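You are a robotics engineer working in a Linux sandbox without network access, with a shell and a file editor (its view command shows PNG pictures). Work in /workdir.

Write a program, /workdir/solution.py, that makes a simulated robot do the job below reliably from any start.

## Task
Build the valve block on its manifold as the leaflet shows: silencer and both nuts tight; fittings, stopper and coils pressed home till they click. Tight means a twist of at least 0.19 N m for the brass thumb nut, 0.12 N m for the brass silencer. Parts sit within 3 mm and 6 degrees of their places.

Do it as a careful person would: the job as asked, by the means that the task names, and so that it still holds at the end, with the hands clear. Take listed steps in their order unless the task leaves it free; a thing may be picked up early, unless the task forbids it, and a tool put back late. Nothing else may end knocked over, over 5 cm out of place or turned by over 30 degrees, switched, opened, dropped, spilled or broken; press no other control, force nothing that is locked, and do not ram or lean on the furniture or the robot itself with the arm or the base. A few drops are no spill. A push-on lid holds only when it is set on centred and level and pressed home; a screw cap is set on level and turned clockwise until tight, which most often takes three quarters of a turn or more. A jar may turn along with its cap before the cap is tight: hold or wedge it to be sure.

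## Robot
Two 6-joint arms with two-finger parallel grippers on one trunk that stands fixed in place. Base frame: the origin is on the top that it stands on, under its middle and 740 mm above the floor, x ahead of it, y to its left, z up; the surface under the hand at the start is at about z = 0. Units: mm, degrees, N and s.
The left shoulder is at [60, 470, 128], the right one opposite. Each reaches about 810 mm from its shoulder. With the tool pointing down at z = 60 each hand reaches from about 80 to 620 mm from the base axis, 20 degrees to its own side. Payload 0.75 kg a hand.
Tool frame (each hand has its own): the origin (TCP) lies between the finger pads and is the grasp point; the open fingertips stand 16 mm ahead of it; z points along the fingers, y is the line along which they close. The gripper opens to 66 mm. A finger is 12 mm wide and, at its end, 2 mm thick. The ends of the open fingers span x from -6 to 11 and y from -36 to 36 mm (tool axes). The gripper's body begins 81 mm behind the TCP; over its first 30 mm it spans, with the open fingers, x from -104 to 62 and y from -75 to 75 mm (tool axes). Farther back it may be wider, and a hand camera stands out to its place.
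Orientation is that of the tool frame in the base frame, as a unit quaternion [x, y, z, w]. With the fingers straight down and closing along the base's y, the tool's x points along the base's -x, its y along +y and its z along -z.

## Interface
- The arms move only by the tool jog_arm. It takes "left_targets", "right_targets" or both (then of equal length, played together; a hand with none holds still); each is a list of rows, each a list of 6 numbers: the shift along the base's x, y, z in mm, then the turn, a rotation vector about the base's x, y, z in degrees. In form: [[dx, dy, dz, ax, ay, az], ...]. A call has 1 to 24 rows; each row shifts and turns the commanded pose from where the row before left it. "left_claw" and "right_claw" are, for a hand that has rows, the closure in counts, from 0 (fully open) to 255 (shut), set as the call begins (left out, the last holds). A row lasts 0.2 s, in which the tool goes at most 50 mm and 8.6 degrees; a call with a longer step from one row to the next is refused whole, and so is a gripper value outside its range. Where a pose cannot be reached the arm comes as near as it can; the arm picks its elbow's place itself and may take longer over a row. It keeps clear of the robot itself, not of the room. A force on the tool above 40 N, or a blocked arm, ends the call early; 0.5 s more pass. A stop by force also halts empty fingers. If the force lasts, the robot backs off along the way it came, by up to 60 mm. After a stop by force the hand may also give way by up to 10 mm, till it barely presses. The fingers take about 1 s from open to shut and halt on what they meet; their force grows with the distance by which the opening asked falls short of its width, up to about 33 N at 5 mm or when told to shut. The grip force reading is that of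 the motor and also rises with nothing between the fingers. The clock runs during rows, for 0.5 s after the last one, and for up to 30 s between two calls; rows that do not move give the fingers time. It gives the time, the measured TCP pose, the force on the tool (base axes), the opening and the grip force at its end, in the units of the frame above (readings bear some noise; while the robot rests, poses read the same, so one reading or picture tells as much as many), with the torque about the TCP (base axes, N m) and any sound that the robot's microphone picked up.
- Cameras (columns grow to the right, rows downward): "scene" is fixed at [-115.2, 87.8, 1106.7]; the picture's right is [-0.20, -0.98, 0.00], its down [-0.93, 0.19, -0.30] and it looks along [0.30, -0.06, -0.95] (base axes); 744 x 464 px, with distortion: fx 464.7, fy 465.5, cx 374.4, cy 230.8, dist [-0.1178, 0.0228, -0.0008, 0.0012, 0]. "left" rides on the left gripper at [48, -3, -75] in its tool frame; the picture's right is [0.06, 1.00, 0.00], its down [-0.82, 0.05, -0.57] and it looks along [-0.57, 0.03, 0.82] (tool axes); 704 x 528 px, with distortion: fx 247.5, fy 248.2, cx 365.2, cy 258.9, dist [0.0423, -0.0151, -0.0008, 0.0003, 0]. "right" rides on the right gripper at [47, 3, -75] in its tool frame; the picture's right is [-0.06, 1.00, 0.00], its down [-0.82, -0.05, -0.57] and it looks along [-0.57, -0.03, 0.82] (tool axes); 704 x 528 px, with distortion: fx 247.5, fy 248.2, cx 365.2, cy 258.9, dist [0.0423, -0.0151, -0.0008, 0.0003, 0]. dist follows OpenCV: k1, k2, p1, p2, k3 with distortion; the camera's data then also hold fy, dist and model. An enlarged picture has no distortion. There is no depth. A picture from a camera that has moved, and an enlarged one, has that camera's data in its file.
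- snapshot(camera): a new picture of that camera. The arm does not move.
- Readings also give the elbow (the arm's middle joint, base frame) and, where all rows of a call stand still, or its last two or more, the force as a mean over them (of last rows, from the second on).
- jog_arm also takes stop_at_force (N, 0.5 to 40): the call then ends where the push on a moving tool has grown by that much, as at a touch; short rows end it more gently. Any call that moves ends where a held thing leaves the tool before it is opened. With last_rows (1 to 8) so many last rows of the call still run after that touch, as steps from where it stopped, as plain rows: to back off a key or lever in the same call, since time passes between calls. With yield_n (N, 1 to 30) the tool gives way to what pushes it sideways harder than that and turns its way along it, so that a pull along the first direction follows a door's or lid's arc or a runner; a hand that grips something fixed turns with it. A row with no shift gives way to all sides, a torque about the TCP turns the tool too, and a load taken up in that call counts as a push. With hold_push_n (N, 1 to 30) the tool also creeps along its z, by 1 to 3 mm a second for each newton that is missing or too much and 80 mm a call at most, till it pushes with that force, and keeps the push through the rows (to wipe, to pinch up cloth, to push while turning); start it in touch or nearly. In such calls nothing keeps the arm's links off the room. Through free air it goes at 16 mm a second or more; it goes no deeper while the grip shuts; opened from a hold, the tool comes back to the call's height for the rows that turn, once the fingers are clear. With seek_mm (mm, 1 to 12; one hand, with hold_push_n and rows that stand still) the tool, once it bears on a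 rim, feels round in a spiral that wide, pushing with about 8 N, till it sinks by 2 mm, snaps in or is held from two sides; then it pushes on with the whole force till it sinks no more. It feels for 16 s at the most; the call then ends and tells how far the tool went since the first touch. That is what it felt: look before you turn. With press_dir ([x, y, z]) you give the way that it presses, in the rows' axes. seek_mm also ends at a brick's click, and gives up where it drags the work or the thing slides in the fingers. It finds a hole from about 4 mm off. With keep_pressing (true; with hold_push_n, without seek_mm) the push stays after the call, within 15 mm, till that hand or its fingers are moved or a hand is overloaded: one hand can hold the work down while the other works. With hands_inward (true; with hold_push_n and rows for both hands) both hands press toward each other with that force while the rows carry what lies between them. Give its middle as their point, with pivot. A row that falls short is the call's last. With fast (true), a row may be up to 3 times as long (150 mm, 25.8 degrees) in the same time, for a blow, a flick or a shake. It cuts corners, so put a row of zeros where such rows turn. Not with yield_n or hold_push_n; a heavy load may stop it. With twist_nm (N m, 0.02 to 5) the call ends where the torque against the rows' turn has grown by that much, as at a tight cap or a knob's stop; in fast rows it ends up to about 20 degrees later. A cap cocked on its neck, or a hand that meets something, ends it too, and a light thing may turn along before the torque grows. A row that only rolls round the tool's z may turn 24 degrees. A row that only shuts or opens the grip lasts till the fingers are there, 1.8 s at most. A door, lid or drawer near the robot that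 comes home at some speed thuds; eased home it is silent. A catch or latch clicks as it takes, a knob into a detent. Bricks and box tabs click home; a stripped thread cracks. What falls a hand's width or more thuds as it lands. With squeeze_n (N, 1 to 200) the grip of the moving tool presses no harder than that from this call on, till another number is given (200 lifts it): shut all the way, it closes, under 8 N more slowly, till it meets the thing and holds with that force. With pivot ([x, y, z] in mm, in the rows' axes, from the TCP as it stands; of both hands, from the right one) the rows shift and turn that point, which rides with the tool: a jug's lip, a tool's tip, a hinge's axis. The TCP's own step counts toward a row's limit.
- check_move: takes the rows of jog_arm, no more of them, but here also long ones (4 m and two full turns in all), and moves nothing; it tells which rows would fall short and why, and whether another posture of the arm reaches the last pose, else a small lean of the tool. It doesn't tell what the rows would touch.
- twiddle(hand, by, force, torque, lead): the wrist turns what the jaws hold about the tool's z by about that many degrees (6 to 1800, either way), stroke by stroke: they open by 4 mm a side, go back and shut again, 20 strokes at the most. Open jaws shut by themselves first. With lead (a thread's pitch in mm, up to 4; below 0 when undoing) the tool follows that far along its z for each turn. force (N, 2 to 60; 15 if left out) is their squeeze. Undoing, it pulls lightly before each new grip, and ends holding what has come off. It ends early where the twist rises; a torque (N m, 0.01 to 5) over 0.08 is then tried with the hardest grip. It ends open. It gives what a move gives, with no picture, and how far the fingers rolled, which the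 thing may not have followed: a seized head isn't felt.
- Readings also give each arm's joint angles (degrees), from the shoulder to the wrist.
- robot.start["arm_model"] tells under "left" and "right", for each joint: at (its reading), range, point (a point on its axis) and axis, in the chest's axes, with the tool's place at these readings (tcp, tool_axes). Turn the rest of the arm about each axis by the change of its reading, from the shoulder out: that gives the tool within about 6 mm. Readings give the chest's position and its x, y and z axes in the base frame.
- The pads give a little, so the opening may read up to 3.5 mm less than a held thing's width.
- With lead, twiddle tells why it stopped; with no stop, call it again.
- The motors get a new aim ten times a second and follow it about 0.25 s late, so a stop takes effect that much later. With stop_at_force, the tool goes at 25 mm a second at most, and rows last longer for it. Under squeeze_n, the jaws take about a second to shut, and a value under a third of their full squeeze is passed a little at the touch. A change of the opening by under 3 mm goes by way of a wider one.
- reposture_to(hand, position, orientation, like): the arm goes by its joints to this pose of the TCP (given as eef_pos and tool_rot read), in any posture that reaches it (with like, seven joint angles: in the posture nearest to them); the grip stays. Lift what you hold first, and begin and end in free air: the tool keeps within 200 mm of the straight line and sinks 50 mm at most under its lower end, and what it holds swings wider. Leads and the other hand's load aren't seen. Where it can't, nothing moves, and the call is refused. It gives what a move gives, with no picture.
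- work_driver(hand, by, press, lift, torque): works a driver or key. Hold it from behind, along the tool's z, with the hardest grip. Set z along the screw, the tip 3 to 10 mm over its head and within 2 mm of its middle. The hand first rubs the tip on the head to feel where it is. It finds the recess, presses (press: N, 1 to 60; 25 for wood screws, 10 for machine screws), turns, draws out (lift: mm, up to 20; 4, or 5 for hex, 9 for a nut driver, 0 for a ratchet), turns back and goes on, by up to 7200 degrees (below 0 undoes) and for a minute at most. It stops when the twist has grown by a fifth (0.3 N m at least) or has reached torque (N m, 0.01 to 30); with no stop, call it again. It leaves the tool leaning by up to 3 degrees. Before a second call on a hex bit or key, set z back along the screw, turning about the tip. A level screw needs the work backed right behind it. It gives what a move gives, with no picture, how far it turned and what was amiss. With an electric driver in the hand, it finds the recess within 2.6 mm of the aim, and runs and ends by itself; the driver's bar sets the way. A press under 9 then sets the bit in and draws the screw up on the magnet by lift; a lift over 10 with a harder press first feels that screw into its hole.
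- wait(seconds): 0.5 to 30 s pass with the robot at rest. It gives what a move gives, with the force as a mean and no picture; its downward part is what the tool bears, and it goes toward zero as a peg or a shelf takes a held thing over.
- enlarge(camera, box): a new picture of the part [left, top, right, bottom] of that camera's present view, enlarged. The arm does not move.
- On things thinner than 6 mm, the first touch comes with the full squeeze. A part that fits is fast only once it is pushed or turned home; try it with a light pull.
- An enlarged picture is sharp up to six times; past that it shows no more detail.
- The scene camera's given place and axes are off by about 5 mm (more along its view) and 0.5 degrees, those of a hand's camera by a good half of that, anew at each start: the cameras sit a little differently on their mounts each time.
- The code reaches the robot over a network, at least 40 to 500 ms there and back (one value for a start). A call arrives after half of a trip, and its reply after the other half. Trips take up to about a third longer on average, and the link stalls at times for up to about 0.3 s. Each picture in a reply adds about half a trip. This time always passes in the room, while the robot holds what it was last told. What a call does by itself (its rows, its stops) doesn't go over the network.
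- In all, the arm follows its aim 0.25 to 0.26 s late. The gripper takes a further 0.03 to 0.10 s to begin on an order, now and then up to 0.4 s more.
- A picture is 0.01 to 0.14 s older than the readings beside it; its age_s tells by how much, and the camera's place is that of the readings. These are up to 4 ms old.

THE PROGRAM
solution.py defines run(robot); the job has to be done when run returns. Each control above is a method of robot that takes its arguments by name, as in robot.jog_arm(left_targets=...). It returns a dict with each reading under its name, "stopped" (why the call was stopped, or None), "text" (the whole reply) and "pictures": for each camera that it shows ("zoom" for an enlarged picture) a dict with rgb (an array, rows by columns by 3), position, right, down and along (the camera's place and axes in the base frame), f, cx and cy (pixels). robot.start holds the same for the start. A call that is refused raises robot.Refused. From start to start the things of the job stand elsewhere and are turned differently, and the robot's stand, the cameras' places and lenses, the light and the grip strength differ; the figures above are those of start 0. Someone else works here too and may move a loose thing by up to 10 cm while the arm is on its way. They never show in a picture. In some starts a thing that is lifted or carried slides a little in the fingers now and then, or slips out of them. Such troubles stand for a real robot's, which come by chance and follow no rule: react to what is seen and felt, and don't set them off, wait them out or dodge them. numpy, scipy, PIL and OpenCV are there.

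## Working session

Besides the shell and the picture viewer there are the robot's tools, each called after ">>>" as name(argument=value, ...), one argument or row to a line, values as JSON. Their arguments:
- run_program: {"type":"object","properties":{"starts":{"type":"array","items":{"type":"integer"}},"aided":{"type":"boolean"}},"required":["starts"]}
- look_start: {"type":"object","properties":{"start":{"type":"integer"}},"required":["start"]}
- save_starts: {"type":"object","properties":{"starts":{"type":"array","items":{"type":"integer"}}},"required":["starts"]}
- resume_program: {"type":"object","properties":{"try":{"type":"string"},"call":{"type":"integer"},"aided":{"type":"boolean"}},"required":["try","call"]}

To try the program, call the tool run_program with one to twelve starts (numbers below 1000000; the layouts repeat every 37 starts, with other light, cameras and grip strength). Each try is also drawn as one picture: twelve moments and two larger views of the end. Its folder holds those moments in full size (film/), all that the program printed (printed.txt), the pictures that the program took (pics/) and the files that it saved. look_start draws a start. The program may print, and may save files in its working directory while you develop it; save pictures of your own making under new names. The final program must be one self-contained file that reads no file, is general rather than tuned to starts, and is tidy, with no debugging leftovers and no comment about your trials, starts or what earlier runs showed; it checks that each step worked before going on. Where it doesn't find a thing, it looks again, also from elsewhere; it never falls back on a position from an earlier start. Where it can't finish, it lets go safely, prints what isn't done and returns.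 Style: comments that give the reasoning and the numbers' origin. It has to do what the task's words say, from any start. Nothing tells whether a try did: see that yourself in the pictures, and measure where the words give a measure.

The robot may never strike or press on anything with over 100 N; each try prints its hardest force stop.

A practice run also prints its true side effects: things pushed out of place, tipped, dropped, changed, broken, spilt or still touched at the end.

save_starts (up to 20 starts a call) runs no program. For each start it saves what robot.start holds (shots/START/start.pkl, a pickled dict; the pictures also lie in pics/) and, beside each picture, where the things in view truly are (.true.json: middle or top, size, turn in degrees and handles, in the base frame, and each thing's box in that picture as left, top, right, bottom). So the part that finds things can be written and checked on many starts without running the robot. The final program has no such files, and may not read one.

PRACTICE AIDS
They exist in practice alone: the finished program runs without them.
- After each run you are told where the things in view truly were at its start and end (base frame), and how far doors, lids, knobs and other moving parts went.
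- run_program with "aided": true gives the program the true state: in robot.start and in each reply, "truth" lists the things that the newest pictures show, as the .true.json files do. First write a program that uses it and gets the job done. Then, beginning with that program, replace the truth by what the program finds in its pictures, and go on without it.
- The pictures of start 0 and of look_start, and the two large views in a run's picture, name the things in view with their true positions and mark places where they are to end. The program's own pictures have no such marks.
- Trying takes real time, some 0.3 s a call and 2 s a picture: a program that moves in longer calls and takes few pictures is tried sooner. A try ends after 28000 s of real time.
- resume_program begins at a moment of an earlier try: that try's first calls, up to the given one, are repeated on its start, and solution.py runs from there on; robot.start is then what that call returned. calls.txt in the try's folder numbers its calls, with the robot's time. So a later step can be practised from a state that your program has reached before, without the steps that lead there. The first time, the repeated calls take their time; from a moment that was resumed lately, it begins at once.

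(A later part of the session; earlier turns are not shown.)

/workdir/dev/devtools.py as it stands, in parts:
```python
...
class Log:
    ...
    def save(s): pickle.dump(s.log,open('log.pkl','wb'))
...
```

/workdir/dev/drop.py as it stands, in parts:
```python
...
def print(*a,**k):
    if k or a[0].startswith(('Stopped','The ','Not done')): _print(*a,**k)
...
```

```bash
cd /workdir; wc -l src/*; cat src/i_job.py
```

```text
   137 src/a_geometry.py
   280 src/b_arm.py
   232 src/c_shapes.py
   264 src/d_vision.py
   295 src/e_cell.py
   566 src/f_find.py
   346 src/g_plan.py
   223 src/h_feel.py
   481 src/i_job.py
  2824 total


# ----------------------------------------------------------------------------------------------
# The job
# ----------------------------------------------------------------------------------------------

class Seat:
    """A part's place on the manifold.

    The part meets its hole or its pins entry mm over that place, and is surely in once it is lower
    than caught. There it either slides home, or clicks, or is screwed. base is the seat under it,
    where the part goes on to another part and not on to the manifold.
    """

    def __init__(self, name, kind, at, entry, caught=None, clicks=False, thread=None, base=None):
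        self.name, self.kind, self.T, self.entry, self.caught = name, kind, pose(at), entry, caught or entry - 4.5
        self.clicks, self.thread, self.base = clicks, thread, base
        self.part, self.fast, self.done = None, not (clicks or thread), False
        self.heard, self.twist = False, 0.0  # whether its click was heard; the twist that it took, in N m

    def height(self):
        """How far over its place the part was last seen."""
        return self.part.T[2, 3] - DECK - self.T[2, 3]

    def report(self):
        if not self.done:
            return "not done"
        if self.thread:
            verdict = "tight" if self.twist >= self.thread.twist else "perhaps not tight"
            return "%s: the fingers slipped on it at %.2f N m" % (verdict, self.twist)
        if self.clicks:
            return "clicked home" if self.heard else "pressed to its full depth, but no click was heard"
        return "in its place"

    def holds(self, miss, slack):
        """Whether a part that is seen so far from its place (shift and turn) is in its hole or on its pins."""
        yaw = 180 if self.kind.round else 1.0 if self.kind is STRAP else 3.5
        return (-4 - slack < miss[2] < self.caught + 1 and norm(miss[:2]) < 2.5 + slack
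                and norm(miss[3:5]) < (2.5 if self.kind is STRAP else 4.5) + slack and abs(miss[5]) < yaw + slack / 4)


class Thread:
    """pitch in mm, the twist that counts as tight in N m, and the height for the fingertips over the seat."""

    def __init__(self, pitch, twist, tips):
        self.pitch, self.twist, self.tips = pitch, twist, tips


def leaflet_steps():
    """The seats in the leaflet's order; stations are counted from the left.

    The silencer's thread begins 4 mm down its hole. The strap's middle sinks half way if only one end is on its stud.
    """
    stations = list(enumerate(STATIONS, 1))
    valves = [Seat(kind.name, kind, (0, y, 8), 8) for kind, y in zip(VALVES, STATIONS)]
    return [Seat("silencer", SILENCER, (FRONT, EXHAUST, -8), 8, 5.7, thread=Thread(1.25, 0.12, 13.0)),
            *[Seat("fitting %d" % k, FITTING, (FRONT, y, -10), 10, clicks=True) for k, y in stations[:3]],
            Seat("stopper", STOPPER, (FRONT, STATIONS[3], -10), 10, clicks=True),
            *[Seat("seal %d" % k, SEAL, (0, y, 0), 16) for k, y in stations],
            *valves,
            Seat("strap", STRAP, (POSTS[0][0], 0, 36), 24, 9),
            *[Seat(side + " nut", NUT, (x, y, 46), 14, thread=Thread(1.0, 0.19, 8.5)) for side, (x, y) in zip(("left", "right"), POSTS)],
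            *[Seat("coil %d" % k, COIL, (STEM, y, 36), 18, clicks=True, base=valves[k - 1]) for k, y in stations[:3]]]


def drawn_back(tool):
    """The tool's pose just clear of a grasp. Pads that stand aslant come and go along their own plane."""
    slant = tool[2, 1]
    return shifted(tool, unit(EZ - slant * tool[:3, 1]) * (10 + 40 * abs(slant)))


def clicked(arm):
    """Whether the last thing heard was a snap; a part that comes out again pops."""
    return arm.sounds.rfind("snap") > arm.sounds.rfind("pop")


class Job:
    def __init__(self, robot):
        self.seats = leaflet_steps()
        stock = collections.Counter([RACK] + [seat.kind for seat in self.seats])
        self.cell = Cell(robot)
        self.finder, self.planner = Finder(self.cell, stock), Planner(self.cell)
        self.busy = None  # the hold that is being tried

    def place_of(self, seat):
        return self.cell.manifold.T @ seat.T

    def bodies_near(self, point, but):
        return bodies_of([thing for thing in self.finder.standing() if thing not in but and norm(thing.middle() - point) < 200])

    def over(self, arm, tool, height):
        self.cell.travel(arm, arm.joints_for(shifted(tool, EZ * height)))

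    # Taking and leaving

    def pick(self, part, hold):
        arm, cell, self.busy = hold.arm, self.cell, hold
        arm.set_claw(OPEN)
        self.over(arm, hold.tool, HOVER)
        self.finder.pinpoint(arm, part)
        T = min(stances(part.kind, part.T), key=lambda stance: norm(change_between(hold.T, stance)[3:]))
        tool, change = T @ hold.grasp.G, change_between(hold.T, T)
        if (norm(change[:3]) > 10 or norm(change[3:]) > 12 or arm.margin(arm.joints_for(tool)) < 0
                or cell.room(part, T).clearance(tool, hold.opening, cap=2.0, floor=-20.0) < min(0.5, hold.gap - 1)):
            raise Changed("the %s does not lie as it seemed to" % part.name)
        tool = shifted(tool, EZ * max(0, 0.5 + part.shape.bottom(T) - lowest_of(fingers_at(tool, hold.opening))))
        arm.set_claw(hold.opening)
        arm.line(drawn_back(tool), 14)
        arm.line(tool, 4)
        short = (tool - arm.true_pose())[:3, 3]
        if norm(short) > 3:  # a stretched arm's friction can hold it back by as much
            arm.line(shifted(tool, 0.6 * short), 4)
        miss = change_between(tool, arm.true_pose())
        if norm(miss[:3]) > 5:
            self.finder.lose(part)
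            raise Trouble("the fingers stopped %.0f mm from their place at the %s" % (norm(miss[:3]), part.name))
        arm.grip(0)
        cell.note("gripped", part.name, miss[:3], arm.opening, arm.reply[arm.hand + "_grip_force"])
        if not -4.5 < arm.opening - hold.grasp.width < 2.5:  # the pads give by up to 3.5 mm
            self.finder.lose(part)
            raise Trouble("the fingers shut to %.0f mm on the %s" % (arm.opening, part.name))
        place = inv(arm.true_pose()) @ T
        arm.held, arm.width = part, hold.grasp.width
        arm.hold = shifted(place, -EY * (place @ hold.grasp.G)[1, 3])  # shutting fingers centre it
        arm.rise(HOVER)

    def look_in_hand(self, arm, beside=()):
        """Measure how the part sits in the fingers. Gives the view, and whether it sits as was thought."""
        part = arm.held
        middle = carry(arm.true_pose() @ arm.hold, part.shape.middle)
        view = self.cell.look(arm, np.vstack([*beside, around(middle, part.shape.radius + 8)]))
        tool, pads = arm.true_pose(), inv(arm.hold) @ pose((0, 0, 10))
        # Between flat pads a part can slide along them and swivel about the closing axis, and little else.
        fit = fit_near_or_far(view, part.shape, [tool @ arm.hold], (1.2, 1, 1.2, 1, 3, 1.5), (4, 1, 4, 1.5, 10, 2),
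                              blockers=self.bodies_near(tool[:3, 3], [part]), pivot=pads)
        self.cell.note("in hand", part.name, fit.support, fit.count, change_between(tool @ arm.hold @ pads, fit.T @ pads), arm.opening)
        if fit.support < 0.35:
            return view, False
        if part.kind is STRAP:  # one end shows, aslant: only its width in an enlarged picture tells how far off it is
            end = carry(fit.T, EZ * 10 - EY * 103 * np.sign(arm.hold[0, 1]))
            closer = Fit(self.cell.look(arm, around(end, 13)), part.shape, fit.T, (1.5, 0.3, 0.4, 0.2, 0.5, 0.3), pivot=pads)
            self.cell.note("far end", closer.support, closer.count, change_between(fit.T @ pads, closer.T @ pads))
            fit = closer if closer.support > 0.7 else fit
        change = change_between(arm.hold, inv(tool) @ fit.T)
        arm.hold = inv(tool) @ fit.T
        return view, norm(change[:3]) < 4 and norm(change[3:]) < 5

    def release(self, probe, opening):
        arm = probe.arm
        probe.relax()
        arm.held.T, arm.held = probe.pose(), None
        arm.grip(opening)
        if abs(arm.true_pose()[2, 1]) > 0.3:  # rising, the lower finger would flip the part
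            arm.line(drawn_back(arm.true_pose()), 6)
        arm.rise(HOVER)
        arm.grip(OPEN)

    def drag(self, part, hold, way):
        """Press on a part with the shut fingers and draw it along: the pads cling better than what it lies on."""
        arm, middle, self.busy = hold.arm, part.middle(), hold
        arm.set_claw(OPEN)
        self.over(arm, hold.tool, HOVER)
        self.finder.pinpoint(arm, part)
        if norm(part.middle() - middle) > 8:
            raise Changed("the %s does not lie as it seemed to" % part.name)
        probe = Probe(arm, inv(hold.grasp.G), shifted(hold.T, part.middle() - middle))
        self.finder.lose(part)
        arm.grip(0)
        probe.go_over(4, 8)
        probe.centre(0, 1.0, 180)
        probe.land(0)
        probe.drag(way[:2])
        self.cell.note("dragged", way, probe.miss())
        probe.relax()
        arm.rise(HOVER)
        arm.grip(OPEN)

    def set_down(self, hold):
        """Stand the held part on the table, at a spot that both looks and feels bare."""
        arm, part, self.busy = hold.arm, hold.arm.held, hold
        for left in range(4)[::-1]:
            self.over(arm, hold.T @ inv(arm.hold), HOVER)
            self.look_in_hand(arm)
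            self.finder.observe(arm)
            landing = self.planner.landing(hold)
            if landing is not None:
                probe = Probe(arm, arm.hold, landing)
                probe.go_over(10, 14)
                probe.go_over(3, 4)
                probe.land(0)
                probe.push(6)
                self.cell.note("set down", part.name, probe.miss())
                if probe.miss()[2] < 4 or not left:  # the table's height is known to 3 mm
                    break
                self.planner.taken.append(carry(hold.T, part.shape.skin))
                probe.relax()
                arm.rise(HOVER)
            hold = self.planner.spot_for(arm, hold.T[:3, 3])
        else:
            raise Trouble("no bare spot was found for the %s" % part.name)
        self.release(probe, hold.opening)
        part.T = shifted(hold.T, (part.T - hold.T)[:3, 3] * (1, 1, 0))
        if part.askew():  # it was let go tipped, and has fallen flat
            self.finder.lose(part)
        elif tilt_of(part.T) > 30:  # it may roll or topple
            self.finder.fallen[part.kind] = part.middle()

    # Seating

    def sight(self, view, seat, beside):
        """The seat's pose as this view shows it, so that the arm's own errors cancel."""
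        S = seen = self.place_of(seat)
        steps = [(self.cell.manifold, MANIFOLD_MARKS, (1.5, 1.5, 1.5, 0.3, 0.3, 0.3))]
        if seat.base:  # a valve has a little play on its pins, but is too small to tell its own distance
            steps.append((seat.base.part, seat.base.kind.shape, (1, 1, 0.1, 0.1, 0.1, 0.3)))
        for base, shape, spread in steps:
            place = inv(base.T) @ S
            fit = Fit(view, shape, seen @ inv(place), spread, self.bodies_near(S[:3, 3], [base, seat.part]) + beside, place)
            self.cell.note("sight", fit.support, fit.count, change_between(S, fit.T @ place))
            seen = fit.T @ place if fit.support > 0.4 else seen
        return seen

    def insert(self, hold, seat):
        """Feel the held part into its seat, take it as far down as it goes, and let go of it."""
        arm, part, S, self.busy = hold.arm, hold.arm.held, self.place_of(seat), hold
        for _ in range(5):
            self.over(arm, hold.T @ inv(arm.hold), seat.entry + 25)
            view, steady = self.look_in_hand(arm, [around(S[:3, 3] + EZ * seat.entry, 40)])
            if not steady:
                hold = self.planner.at_seat(seat, part, **self.planner.as_held(arm)).best(0)
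                if not hold:
                    raise Changed("the %s has slid too far in the fingers" % part.name)
                continue
            probe = Probe(arm, arm.hold, self.sight(view, seat, arm.load(arm.true_pose())) @ inv(S) @ hold.T)
            arm.sounds = ""
            if self.enter(probe, seat):
                break
            probe.relax()
            arm.rise(seat.entry + 25 - probe.miss()[2])
        else:
            raise Trouble("the %s did not go in" % part.name)
        part.seat, seat.part = seat, part
        self.release(probe, hold.opening)
        seat.heard = clicked(arm)
        seat.fast = seat.heard if seat.clicks else not seat.thread

    def enter(self, probe, seat):
        """One attempt at finding the seat; tells whether the part is in."""
        # Holes 40 mm apart allow over a degree of yaw; those of the strap, 200 mm apart, a quarter of one.
        within = (0.4, 0.15) if seat.kind is STRAP else (0.6, 180 if seat.kind.round else 0.5)
        probe.go_over(seat.entry + 4, 8)
        probe.centre(seat.entry, *within)
        self.cell.note("centred", probe.miss())
        probe.land(seat.entry)
        probe.arm.trace = [probe.miss()[:3]]  # note
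        found = probe.feel(seat.caught, 0 if seat.kind.round else 2)
        self.cell.note("felt", found, probe.miss(), "tool", probe.arm.true_pose()[:3, :3].T @ (probe.miss()[:3] * (1, 1, 0)), len(probe.arm.trace) - 1, *[vec(*t).round(1) for t in probe.arm.trace])
        if found and not seat.thread:
            probe.sink(3.0 if seat.clicks else 1.5)
            self.cell.note("sunk", probe.miss())
        if found and not clicked(probe.arm):  # the hand also sinks where the part only swivels in the fingers
            self.look_in_hand(probe.arm)
            probe.hold = probe.arm.hold
            self.cell.note("before release", probe.miss())
            found = seat.holds(probe.miss(), 1.0)
        if found and seat.clicks:  # one that stays high and silent stands on a rim, and would fall if let go
            probe.press((8, 8, 11, 14, 18), lambda: clicked(probe.arm))
            found = clicked(probe.arm) or probe.miss()[2] < seat.entry / 2 - 1
        elif found and seat.thread:
            probe.push(PUSH)
        self.cell.note("pressed", found, probe.miss(), probe.arm.sounds)
        return found

    def height_in(self, arm, seat):
        """How far over its seat a part is seen from where the hand is; None if it is not seen to be in."""
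        part, S = seat.part, self.place_of(seat)
        view = self.cell.look(arm, around(S[:3, 3] + EZ * seat.entry / 2, max(45, part.shape.radius + 10)))
        seen = self.sight(view, seat, [(solid, shifted(S, EZ * height)) for solid in part.shape.solids for height in (0, seat.entry)])
        others, yaw = self.bodies_near(S[:3, 3], [part]), 0.01 if part.kind.round else 1.0
        guesses = [shifted(seen, EZ * height) for height in np.arange(0, seat.entry + 1, 4)]
        fit = fit_near_or_far(view, part.shape, guesses, (0.8, 0.8, 2, 1.5, 1.5, yaw), (4, 4, 6, 7, 7, 5 * yaw),
                              blockers=others, pivot=np.eye(4), grow=-0.5)
        miss, foreign = change_between(seen, fit.T), self.finder.tints(arm, view).foreign(part.shape, fit.T, others)
        self.cell.note("height", seat.name, fit.support, fit.count, foreign, miss)
        plain = fit.support > 0.55 and foreign < 0.25
        part.fitted = S @ inv(seen) @ fit.T if plain else None
        if plain and seat.holds(miss, 0.0):
            part.T, part.error = shifted(S, EZ * max(miss[2], 0)), fit.T[:3, 3] - S[:3, 3] - EZ * max(miss[2], 0)
            return miss[2]
        part.error = seen[:3, 3] - S[:3, 3]
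        return None

    def inspect(self, seat, arm):
        """How far over its seat a part is, looking from elsewhere if need be. One that is not in counts as loose again."""
        part, target, fitted = seat.part, self.place_of(seat)[:3, 3] + EZ * seat.entry, None
        arm = arm or min(self.cell.arms, key=lambda arm: norm(arm.true_pose()[:3, 3] - target))
        for attitude in (None, (0, 10), (60, 0), (-60, 0), (0, 35)):
            if attitude or norm(arm.true_pose()[:3, 3] - target) > 130:
                goal = self.cell.viewpoint(arm, target, 110 + part.shape.radius, *(attitude or (0, 0)))
                if goal is None:
                    continue
                self.cell.travel(arm, goal)
            height = self.height_in(arm, seat)
            if height is not None:
                return height
            if fitted is not None and part.fitted is not None and norm(change_between(fitted, part.fitted)[:3]) < 3:
                break  # two views agree that it is askew
            fitted = fitted if part.fitted is None else part.fitted
        part.seat = seat.part = None
        if fitted is None:
            self.finder.lose(part)
        else:
            part.T, self.finder.fallen[part.kind] = fitted, target
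        raise Trouble("the %s is not in its seat" % part.name)

    def press_home(self, seat):
        """Push on a part's top with the tips of the shut fingers."""
        hold = self.busy = self.planner.at_seat(seat, seat.part, grasps=pokes(seat.kind.shape.top())).cheapest()
        if not hold:
            raise Trouble("no hand can press on the %s" % seat.name)
        arm = hold.arm
        self.over(arm, hold.tool, seat.entry + 25)
        self.height_in(arm, seat)
        height = seat.height()
        probe = Probe(arm, inv(hold.grasp.G), shifted(hold.T, seat.part.error))
        arm.grip(0)
        arm.sounds = ""
        probe.go_over(height + 3, 8)
        probe.centre(height, 1.0, 180)
        probe.land(height)
        probe.press((8, 11, 14, 18, 23, 28) if seat.clicks else (8, 8, 11, 11), lambda: clicked(arm))
        self.cell.note("poked", probe.miss(), arm.sounds)
        # A part that takes 28 N at its full depth had clicked before, though it was not heard.
        seat.heard = seat.heard or clicked(arm)
        seat.fast = seat.fast or seat.heard or height < 0.8
        probe.relax()
        arm.rise(HOVER)
        arm.grip(OPEN)
        return arm

    def longest_stroke(self, seat, opening):
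        """The upright hold from which a hand can roll farthest round a part, and how far that is."""
        room, rolls, best = self.cell.room(seat.part), np.arange(-164, 165, 4), (0, 0, None)
        grasp, S = Grasp(pose(EZ * (seat.thread.tips + TIP), DOWN), opening), self.place_of(seat)
        for arm in self.cell.arms:
            low, high = (arm.joints_for(shifted(S @ grasp.G, EZ * rise)) * vec(1, 1, 1, 1, 1, 0) for rise in (0, seat.kind.shape.height))
            margin = min(arm.margin(low), arm.margin(high), 20)
            if margin > -0.99:
                tools = [arm.true_pose(low + vec(0, 0, 0, 0, 0, roll)) for roll in rolls]
                for free, run in itertools.groupby(tools, lambda tool: room.clearance(tool, opening, cap=3.0) > 2.5):
                    run = list(run)
                    stroke = 4 * (len(run) - 2)  # the first step is kept for the wrist's run-up
                    if free and stroke > 0 and stroke + margin > best[0]:
                        best = (stroke + margin, stroke, Hold(arm, grasp, run[1] @ inv(grasp.G), opening))
        if best[1] < 20:
            raise Trouble("no hand has room to turn the %s" % seat.name)
        return best[2], best[1]

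    def tighten(self, seat):
        width = seat.kind.grips[0][1]
        hold, stroke = self.longest_stroke(seat, width + 8)
        arm, self.busy = hold.arm, hold
        arm.set_claw(OPEN)
        self.over(arm, hold.tool, seat.kind.shape.height)
        self.height_in(arm, seat)
        wrench = Wrench(arm, shifted(hold.tool, seat.part.error), stroke, width, hold.opening)
        arm.set_claw(hold.opening)
        arm.line(shifted(wrench.home, EZ * 10), 10)
        arm.line(wrench.home, 4)
        arm.trace = []  # note
        seat.twist = wrench.screw(seat.height(), seat.thread)
        self.cell.note("twists", arm.hand, stroke, np.round(wrench.idle, 2), vec(wrench.walked()), *arm.trace)
        seat.fast = seat.twist is not None
        wrench.let_go()
        arm.rise(HOVER)
        arm.grip(OPEN)
        return arm

    def finish(self, seat, arm):
        """See that a part in its seat is right down and fast, and work at it until it is.

        Its height is seen to about 1 mm, so the task's 3 mm are not used up before pressing has been tried.
        """
        for allowed in (1.8, 2.2, 2.6, 2.6):
            if self.inspect(seat, arm) < allowed and seat.fast:
                seat.part.T, seat.done = self.place_of(seat), True
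                return
            arm = self.tighten(seat) if seat.thread else self.press_home(seat)
        raise Trouble("the %s does not go home" % seat.name)

    # The whole

    def fetch(self, seat):
        """Bring a part one move nearer to this seat. Gives the arm that did."""
        parts = self.finder.find(seat.kind)
        on_top = [part for part in parts if part.middle()[2] > DECK + 3 and norm(part.middle() - self.cell.manifold.middle()) < 140]
        try:
            move = self.planner.plan(on_top or parts, seat)
        except Trouble:  # they may lie otherwise than was thought
            for part in on_top or parts:
                self.finder.lose(part)
            raise
        self.cell.note("==", seat.name, move.part.name, move.part.T, move.take.arm.hand, "lean", move.take.grasp.lean, "w", move.take.grasp.width, "cost", move.cost, "home" if move.home else move.leave.T if move.leave else move.drag)
        if move.drag is not None:
            self.drag(move.part, move.take, move.drag)
        elif move.home:
            self.pick(move.part, move.take)
            self.insert(move.leave, seat)
        else:
            self.pick(move.part, move.take)
            self.set_down(move.leave)
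        return move.take.arm

    def recover(self, trouble=None):
        """After trouble, leave the hands empty, open and clear of the work."""
        hold, self.busy = self.busy, None
        if not hold:
            return
        arm = hold.arm
        if not isinstance(trouble, (Changed, Dropped)):
            self.planner.failed[arm].append(hold.tool)
        for _ in range(3):
            try:
                if arm.held and arm.opening < 4:
                    part, arm.held = arm.held, None
                    part.T = arm.true_pose() @ arm.hold
                    self.finder.lose(part)
                if arm.held:
                    arm.rise(30)
                    self.set_down(self.planner.spot_for(arm, arm.true_pose()[:3, 3]))
                else:
                    arm.grip(max(arm.opening, min(hold.opening, arm.opening + 8)))
                    arm.rise(HOVER)
                    arm.grip(OPEN)
                return
            except Trouble as further:
                trouble = further
                self.cell.note("TROUBLE again", trouble)
        raise trouble

    def fill(self, seat):
        searches = 0
        for _ in range(24):
            try:
                arm = None if seat.part else self.fetch(seat)
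                if seat.part:
                    self.finish(seat, arm)
                self.busy = None
                if seat.done:
                    return
            except (Trouble, ValueError) as trouble:  # the latter from a fit or a move that has no solution
                print("Trying the %s again: %s." % (seat.name, trouble))
                self.cell.note("TROUBLE", trouble)
                self.recover(trouble)
                searches += isinstance(trouble, Missing)
                if searches == 3:
                    break
        raise Trouble("the %s could not be fitted" % seat.name)

    def work(self):
        self.cell.calibrate()
        self.finder.search(list(self.finder.stock), 14)
        for seat in self.seats:
            self.fill(seat)

    def stand_back(self):
        for arm in self.cell.arms:
            self.cell.park(arm)


def run(robot):
    job = Job(robot)
    for step in (job.work, job.recover, job.stand_back):
        try:
            step()
        except (Trouble, ValueError, robot.Refused) as trouble:
            print("Stopped: %s." % trouble)
    for seat in job.seats:
        print("%s - %s" % (seat.name, seat.report()))
    left = [seat.name for seat in job.seats if not seat.done]
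    print("Not done: %s." % ", ".join(left) if left else "The valve block is built.")
```

```bash
cd /workdir; python3 - <<'E'
from PIL import Image, ImageDraw
n=['488_zoom','495_zoom','501_zoom','506_zoom','508_zoom','533_zoom']
W=Image.new('RGB',(1800,1000))
for i,k in enumerate(n):
    im=Image.open(f'runs/051_start250/pics/{k}.png').convert('RGB'); print(k,im.size)
    im.thumbnail((600,500)); ImageDraw.Draw(im).text((5,5),k,fill='red'); W.paste(im,(i%3*600,i//3*500))
W.save('/tmp/m.png')
E
sed -n '486,512p' runs/051_start250/calls.txt | cut -c1-220
```

```text
488_zoom (704, 525)
495_zoom (704, 525)
501_zoom (704, 525)
506_zoom (704, 525)
508_zoom (704, 525)
533_zoom (704, 525)
486 610.3 s jog_arm
487 610.4 s enlarge
488 614.2 s jog_arm
489 614.2 s snapshot
490 614.4 s enlarge
491 616.6 s jog_arm
492 618.2 s jog_arm
493 619.7 s jog_arm
494 621.4 s jog_arm
495 624.4 s jog_arm
496 624.5 s enlarge
497 626.4 s jog_arm
498 628.3 s jog_arm
499 629.7 s jog_arm
500 630.6 s jog_arm
501 630.8 s enlarge
502 631.9 s jog_arm
503 632.9 s jog_arm
504 634.6 s jog_arm
505 635.4 s jog_arm
506 635.5 s enlarge
507 640.0 s jog_arm
508 640.0 s snapshot
509 640.2 s enlarge
510 641.9 s jog_arm
511 643.5 s jog_arm
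512 644.6 s jog_arm
```

View /tmp/m.png

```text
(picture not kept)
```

```bash
cd /workdir; cat src/d_vision.py; grep -n "SEAL" src/*.py | cut -c1-260
```

```text
# ----------------------------------------------------------------------------------------------
# Pictures, and fitting a known shape to the edges in one
# ----------------------------------------------------------------------------------------------

class View:
    """A picture with its lens and the best guess T at its camera's true pose."""

    def __init__(self, picture, T=None):
        self.rgb = picture["rgb"]
        self.size = np.array(self.rgb.shape[1::-1])
        self.focal = vec(picture["f"], picture.get("fy", picture["f"]))
        self.centre = vec(picture["cx"], picture["cy"])
        self.dist = np.array(picture.get("dist", np.zeros(5)), float)
        self.T = camera_pose(picture) if T is None else T
        self.blockers = []  # (solid, pose) of what rides in front of the camera

    def smooth(self):
        return cv2.GaussianBlur(self.rgb.astype(np.float32), (0, 0), 0.7)

    def light(self):
        """The picture with its gamma undone. Only in this is a blurred edge steepest where it truly lies."""
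        return cv2.GaussianBlur(self.rgb.astype(np.float32) ** 2.2, (0, 0), 0.7)

    def project(self, points):
        local = carry(inv(self.T), points)
        depth = np.maximum(local[..., 2], 1.0)
        x, y = local[..., 0] / depth, local[..., 1] / depth
        k1, k2, p1, p2, k3 = self.dist
        r2 = np.minimum(x * x + y * y, 3.5)  # past the picture's corners the polynomial turns back
        gain = 1 + r2 * (k1 + r2 * (k2 + r2 * k3))
        bent = np.stack([x * gain + 2 * p1 * x * y + p2 * (r2 + 2 * x * x),
                         y * gain + p1 * (r2 + 2 * y * y) + 2 * p2 * x * y], -1)
        return bent * self.focal + self.centre

    def rays(self, pixels):
        flat = (np.asarray(pixels, float).reshape(-1, 1, 2) - self.centre) / self.focal
        flat = cv2.undistortPointsIter(flat, np.eye(3), self.dist, None, None, (3, 20, 1e-7))[:, 0]
        return np.c_[flat, np.ones(len(flat))] @ self.T[:3, :3].T

    def on_level(self, pixels, z):
        rays = self.rays(pixels)
        return self.T[:3, 3] + rays * (z - self.T[2, 3]) / np.minimum(rays[:, 2:], -1e-3)

    def scale_at(self, point):
        """Pixels to the millimetre."""
        return self.focal[0] / max(carry(inv(self.T), point)[2], 1.0)

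    def inside(self, pixels, border=0):
        return ((pixels >= border) & (pixels <= self.size - 1 - border)).all(-1)

    def lookup(self, image, points):
        """An image's values where these points show; zero for those outside it."""
        pixels = self.project(points)
        spots = np.clip(np.rint(pixels), 0, self.size - 1).astype(int)
        return image[spots[..., 1], spots[..., 0]] * self.inside(pixels)

    def hidden(self, points, blockers, grow):
        covered = np.zeros(len(points), bool)
        for solid, T in blockers:
            back = inv(T)
            covered |= solid.hides(carry(back, points), carry(back, self.T[:3, 3]), grow)
        return covered

    def cover(self, bodies, grow=0.0):
        """The pixels that these (solid, pose) pairs fill, each grown by so many millimetres."""
        mask = np.zeros(self.size[::-1], np.uint8)
        for solid, T in bodies:
            polygon = self.silhouette(solid, T)
            if polygon is not None:
                cv2.fillPoly(mask, [np.rint(polygon * 16).astype(np.int32)], 1, cv2.LINE_8, 4)
                width = int(2 * grow * self.scale_at(carry(T, solid.middle)))
                if width:
                    cv2.polylines(mask, [np.rint(polygon).astype(np.int32)], True, 1, min(width, 60))
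        return mask > 0

    def silhouette(self, solid, T):
        """A solid's outline in pixels, with its sides bent as the lens bends them."""
        local = carry(inv(self.T) @ T, solid.corners)
        ahead, behind = local[local[:, 2] > 5], local[local[:, 2] <= 5]
        if not len(ahead):
            return None
        if len(behind):
            share = (ahead[:, None, 2:] - 5) / (ahead[:, None, 2:] - behind[None, :, 2:])
            ahead = np.vstack([ahead, (ahead[:, None] + share * (behind[None] - ahead[:, None])).reshape(-1, 3)])
        hull = cv2.convexHull((ahead[:, :2] / ahead[:, 2:]).astype(np.float32))[:, 0]
        if self.dist.any():
            shares = np.linspace(0, 1, int(np.clip(8 * np.ptp(hull), 1, 24)), endpoint=False)[:, None]
            hull = (hull[:, None] + (np.roll(hull, -1, 0) - hull)[:, None] * shares).reshape(-1, 2)
        return np.clip(self.project(carry(self.T, np.c_[hull, np.ones(len(hull))] * 100)), -30000, 30000)


def sample(image, pixels):
    pixels = pixels.astype(np.float32)
    return cv2.remap(image, pixels[..., 0], pixels[..., 1], cv2.INTER_LINEAR, borderMode=cv2.BORDER_REPLICATE)


def contrast(image, pixels, normals, offsets):
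    """The change of colour per pixel along each normal, at the given even offsets."""
    step = offsets[1] - offsets[0]
    wide = np.r_[offsets[0] - step, offsets, offsets[-1] + step]
    spots = pixels[:, None] + normals[:, None] * wide[:, None]
    along = normals[:, None, ::-1] * (-1.5, 1.5)  # a mean along the edge quiets the grain
    colours = (sample(image, spots - along) + sample(image, spots) + sample(image, spots + along)) / 3
    return np.linalg.norm(colours[:, 2:] - colours[:, :-2], axis=-1) / (2 * step)


class Fit:
    """The pose at which a shape's edges lie best on those of a picture, and of any further ones.

    spread gives how far the guess may be off, along and about the axes of the frame pivot, which
    rides with the shape. A random search picks the right edges; least squares then polish.
    T is the result, support the share of the visible edges found, and sharpness the inverse
    covariance that the picture alone gives, in the pivot's frame.
    """

    def __init__(self, view, shape, guess, spread, blockers=(), pivot=None, grow=0.7, further=()):
        self.view, self.views = view, [view, *further]
        self.shape, self.blockers, self.grow = shape, list(blockers), grow
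        self.pivot = pose(shape.middle) if pivot is None else pivot
        self.guess, self.spread = guess, np.maximum(np.array(spread, float), 1e-4)
        self.spacing = max(5 / view.scale_at(carry(guess, shape.middle)), shape.radius / 45)
        self.T, self.support, self.count, self.sharpness = guess, 0.0, 0, np.zeros((6, 6))
        change = np.zeros(6)
        if len(self.outlines(change)[1]) < 15:
            return
        change = self.search(self.search(change, self.spread), self.spread / 4)
        for window in (3.0, 2.0, 1.5, 1.5):
            change = self.polish(change, window)
        self.change, self.T = change, self.placed(change)

    def placed(self, change):
        return altered(self.guess @ self.pivot, change) @ inv(self.pivot)

    def outlines(self, change):
        """(view, pixels, normals) of the visible edges, and how the pose moves those pixels along their normals."""
        T, outlines, slopes = self.placed(change), [], []
        for view in self.views:
            points, directions = self.shape.edges(carry(inv(T), view.T[:3, 3]), self.spacing)
            world = carry(T, points)
            keep = view.inside(view.project(world), 4) & ~view.hidden(world, view.blockers + self.blockers, self.grow)
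            points, directions, pixels = points[keep], directions[keep], view.project(world[keep])
            normals = unit(view.project(carry(T, points + 0.05 * directions)) - pixels)[:, ::-1] * (1, -1)
            outlines += [(view, pixels, normals)] if keep.any() else []
            nudged = [view.project(carry(self.placed(change + 0.01 * e), points)) for e in np.eye(6)]
            slopes.append([((moved - pixels) * normals).sum(1) / 0.01 for moved in nudged])
        return outlines, np.hstack(slopes).T

    def search(self, change, spread):
        outlines, slopes = self.outlines(change)
        if len(slopes) < 15:
            return change
        swings = np.linalg.norm(slopes * spread, axis=1)
        reach = int(np.clip(2.8 * swings.max(), 4, 90))
        offsets = np.arange(-reach, reach + 1.0)
        strength = np.tanh(np.vstack([contrast(view.smooth, *edges, offsets) for view, *edges in outlines]) / 9)
        rows, random = np.arange(len(slopes)), np.random.default_rng(0)
        best, width = np.zeros((1, 6)), 1.2
        for _ in range(7):  # the fittest poses breed, in ever smaller steps
            blur = 1 + 2 * int(np.median(swings) * width / 6)
            table = cv2.blur(maximum_filter1d(strength, blur, axis=1), (max(3, blur), 1))
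            trials = best[random.integers(len(best), size=700)] + random.normal(size=(700, 6)) * spread * width
            trials[:len(best)] = best
            columns = np.clip(np.rint(trials @ slopes.T).astype(int) + reach, 0, 2 * reach)
            score = table[rows, columns].mean(1) - 0.004 * (((change + trials) / self.spread) ** 2).sum(1)
            best, width = trials[np.argsort(-score)[:12]], width * 0.55
        return change + best[0]

    def polish(self, change, window):
        outlines, slopes = self.outlines(change)
        self.count = len(slopes)
        if self.count < 15:
            return change
        offsets = np.arange(-window - 1, window + 1.01, 0.5)
        strength = np.vstack([contrast(view.light, *edges, offsets) for view, *edges in outlines])
        seeming = np.vstack([contrast(view.smooth, *edges, offsets) for view, *edges in outlines])
        strength *= seeming.max(1, keepdims=True) / (strength.max(1, keepdims=True) + 1e-6)
        rows, peak = np.arange(self.count), 2 + strength[:, 2:-2].argmax(1)
        before, top, after = (strength[rows, peak + k] for k in (-2, 0, 2))
        found = (top > 3.0) & (top >= np.maximum(before, after))
        miss = offsets[peak] + np.clip(0.5 * (before - after) / np.minimum(before - 2 * top + after, -1e-3), -0.5, 0.5)
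        step, trust = np.zeros(6), found * np.tanh(top / 12)
        for _ in range(4):
            weight = trust / (1 + ((miss - slopes @ step) / (window / 3)) ** 2)
            self.sharpness = slopes.T @ (slopes * weight[:, None])  # as if each point were good to 1 px
            step = np.linalg.solve(self.sharpness + np.diag(self.spread ** -2),
                                   slopes.T @ (weight * miss) - change / self.spread ** 2)
        self.support = (found & (abs(miss - slopes @ step) < 1.0)).mean()
        return change + step


def fit_near_or_far(view, shape, guesses, near, far, **options):
    """The best fit within the spread near of a guess, unless one within the spread far is clearly better."""
    close = max((Fit(view, shape, guess, near, **options) for guess in guesses), key=lambda fit: fit.support)
    wide = Fit(view, shape, close.guess, far, **options)
    return wide if wide.support > max(close.support + 0.12, 0.6) else close


def facing(view, T, point):
    """A frame at a point of the body at T (in the body's axes), its z along the line of sight."""
    sight = unit(point - carry(inv(T), view.T[:3, 3]))
    return pose(point, swing(-EZ, sight) @ DOWN)


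class TopView:
    """A picture redrawn as a map of the level z; seen tells which cells the picture covers."""

    def __init__(self, view, z, xs, ys, cell):
        self.corner, self.cell, self.z = vec(xs[0], ys[0]), cell, z
        x, y = np.meshgrid(np.arange(*xs, cell), np.arange(*ys, cell), indexing="ij")
        points = np.stack([x, y, np.full(x.shape, z)], -1)
        self.grey = sample(view.smooth, view.project(points)).mean(-1)
        self.seen = view.lookup(~view.cover(view.blockers, 3.0), points)

    def matches(self, draw, size, yaws, scales):
        """(likeness, pose) of the best place for each turn of a pattern, the best first.

        draw(paint) lays the pattern down by calls of paint(polygon, brightness).
        """
        def relief(image, weight):
            around = cv2.GaussianBlur(image * weight, (0, 0), 8) / (cv2.GaussianBlur(weight, (0, 0), 8) + 1e-4)
            return cv2.GaussianBlur(np.tanh((image - around) / 25) * weight, (0, 0), 1.2)

        half, found = int(size / 2 / self.cell), []
        image = np.pad(relief(self.grey, self.seen.astype(np.float32)), half)
        for yaw, scale in itertools.product(yaws, scales):
            canvas = np.zeros((2 * half + 1,) * 2, np.uint8) + 128

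            def paint(polygon, brightness):
                spots = (polygon @ rot(EZ * yaw).T)[:, 1::-1] * scale / self.cell + half
                cv2.fillConvexPoly(canvas, np.rint(spots * 16).astype(np.int32), 128 + brightness, cv2.LINE_AA, 4)

            draw(paint)
            pattern = relief(canvas.astype(np.float32), np.ones(canvas.shape, np.float32))
            likeness = cv2.matchTemplate(image, pattern, cv2.TM_CCORR) / (pattern ** 2).sum()
            at = np.unravel_index(likeness.argmax(), likeness.shape)
            found.append((likeness.max(), pose((*(self.corner + vec(*at) * self.cell), self.z), rot(EZ * yaw))))
        return sorted(found, key=lambda match: -match[0])


def find_manifold(view):
    """The best fit of the manifold in a picture whose camera's pose may be degrees off."""
    def draw(paint):
        paint(MANIFOLD_FACE.solids[0].corners[[1, 3, 7, 5]], 25)
        for x, y, _, radius in MANIFOLD_FACE.circles:
            paint(ring(radius, 0, 10, x, y), -70 if x > FRONT else -10)

    matches = TopView(view, DECK, (100, 620), (-330, 330), 2.0).matches(draw, 300, range(-32, 33, 4), (0.95, 1.0, 1.05))
    fits = [Fit(view, MANIFOLD_FACE, T, (3, 3, 14, 3.5, 3.5, 2.5), [(s, T) for s in MANIFOLD_PINS.solids],
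                facing(view, T, vec(-15, 0, 0)), 2.0) for _, T in matches[:4]]
    return max(fits, key=lambda fit: fit.support * min(fit.count, 150))


def paper_ends(view, T):
    """The share of a leaflet's visible rim at which it is brighter 4 mm inside than 4 mm outside."""
    points, directions = LEAFLET.edges(vec(-500, 0, 150), 8.0)
    inward = np.cross(directions, EX)
    inward *= np.sign(((LEAFLET.middle - points) * inward).sum(1))[:, None]
    seen = view.inside(view.project(carry(T, points)), 4) & ~view.hidden(carry(T, points), view.blockers, 2.0)
    inner, outer = (view.lookup(view.smooth.mean(-1), carry(T, points + inward * way)) for way in (4, -4))
    return (inner > 1.04 * outer)[seen].sum() / max(seen.sum(), 40)
src/c_shapes.py:205:SEAL = Kind("seal", Shape([Box((-27.9, 27.9), (-10.9, 10.9), (0, 8), "orange")], [(x, 0, 8, 3.1) for x in (-20, -9, 0, 9, 20)]),
src/i_job.py:59:            *[Seat("seal %d" % k, SEAL, (0, y, 0), 16) for k, y in stations],
```

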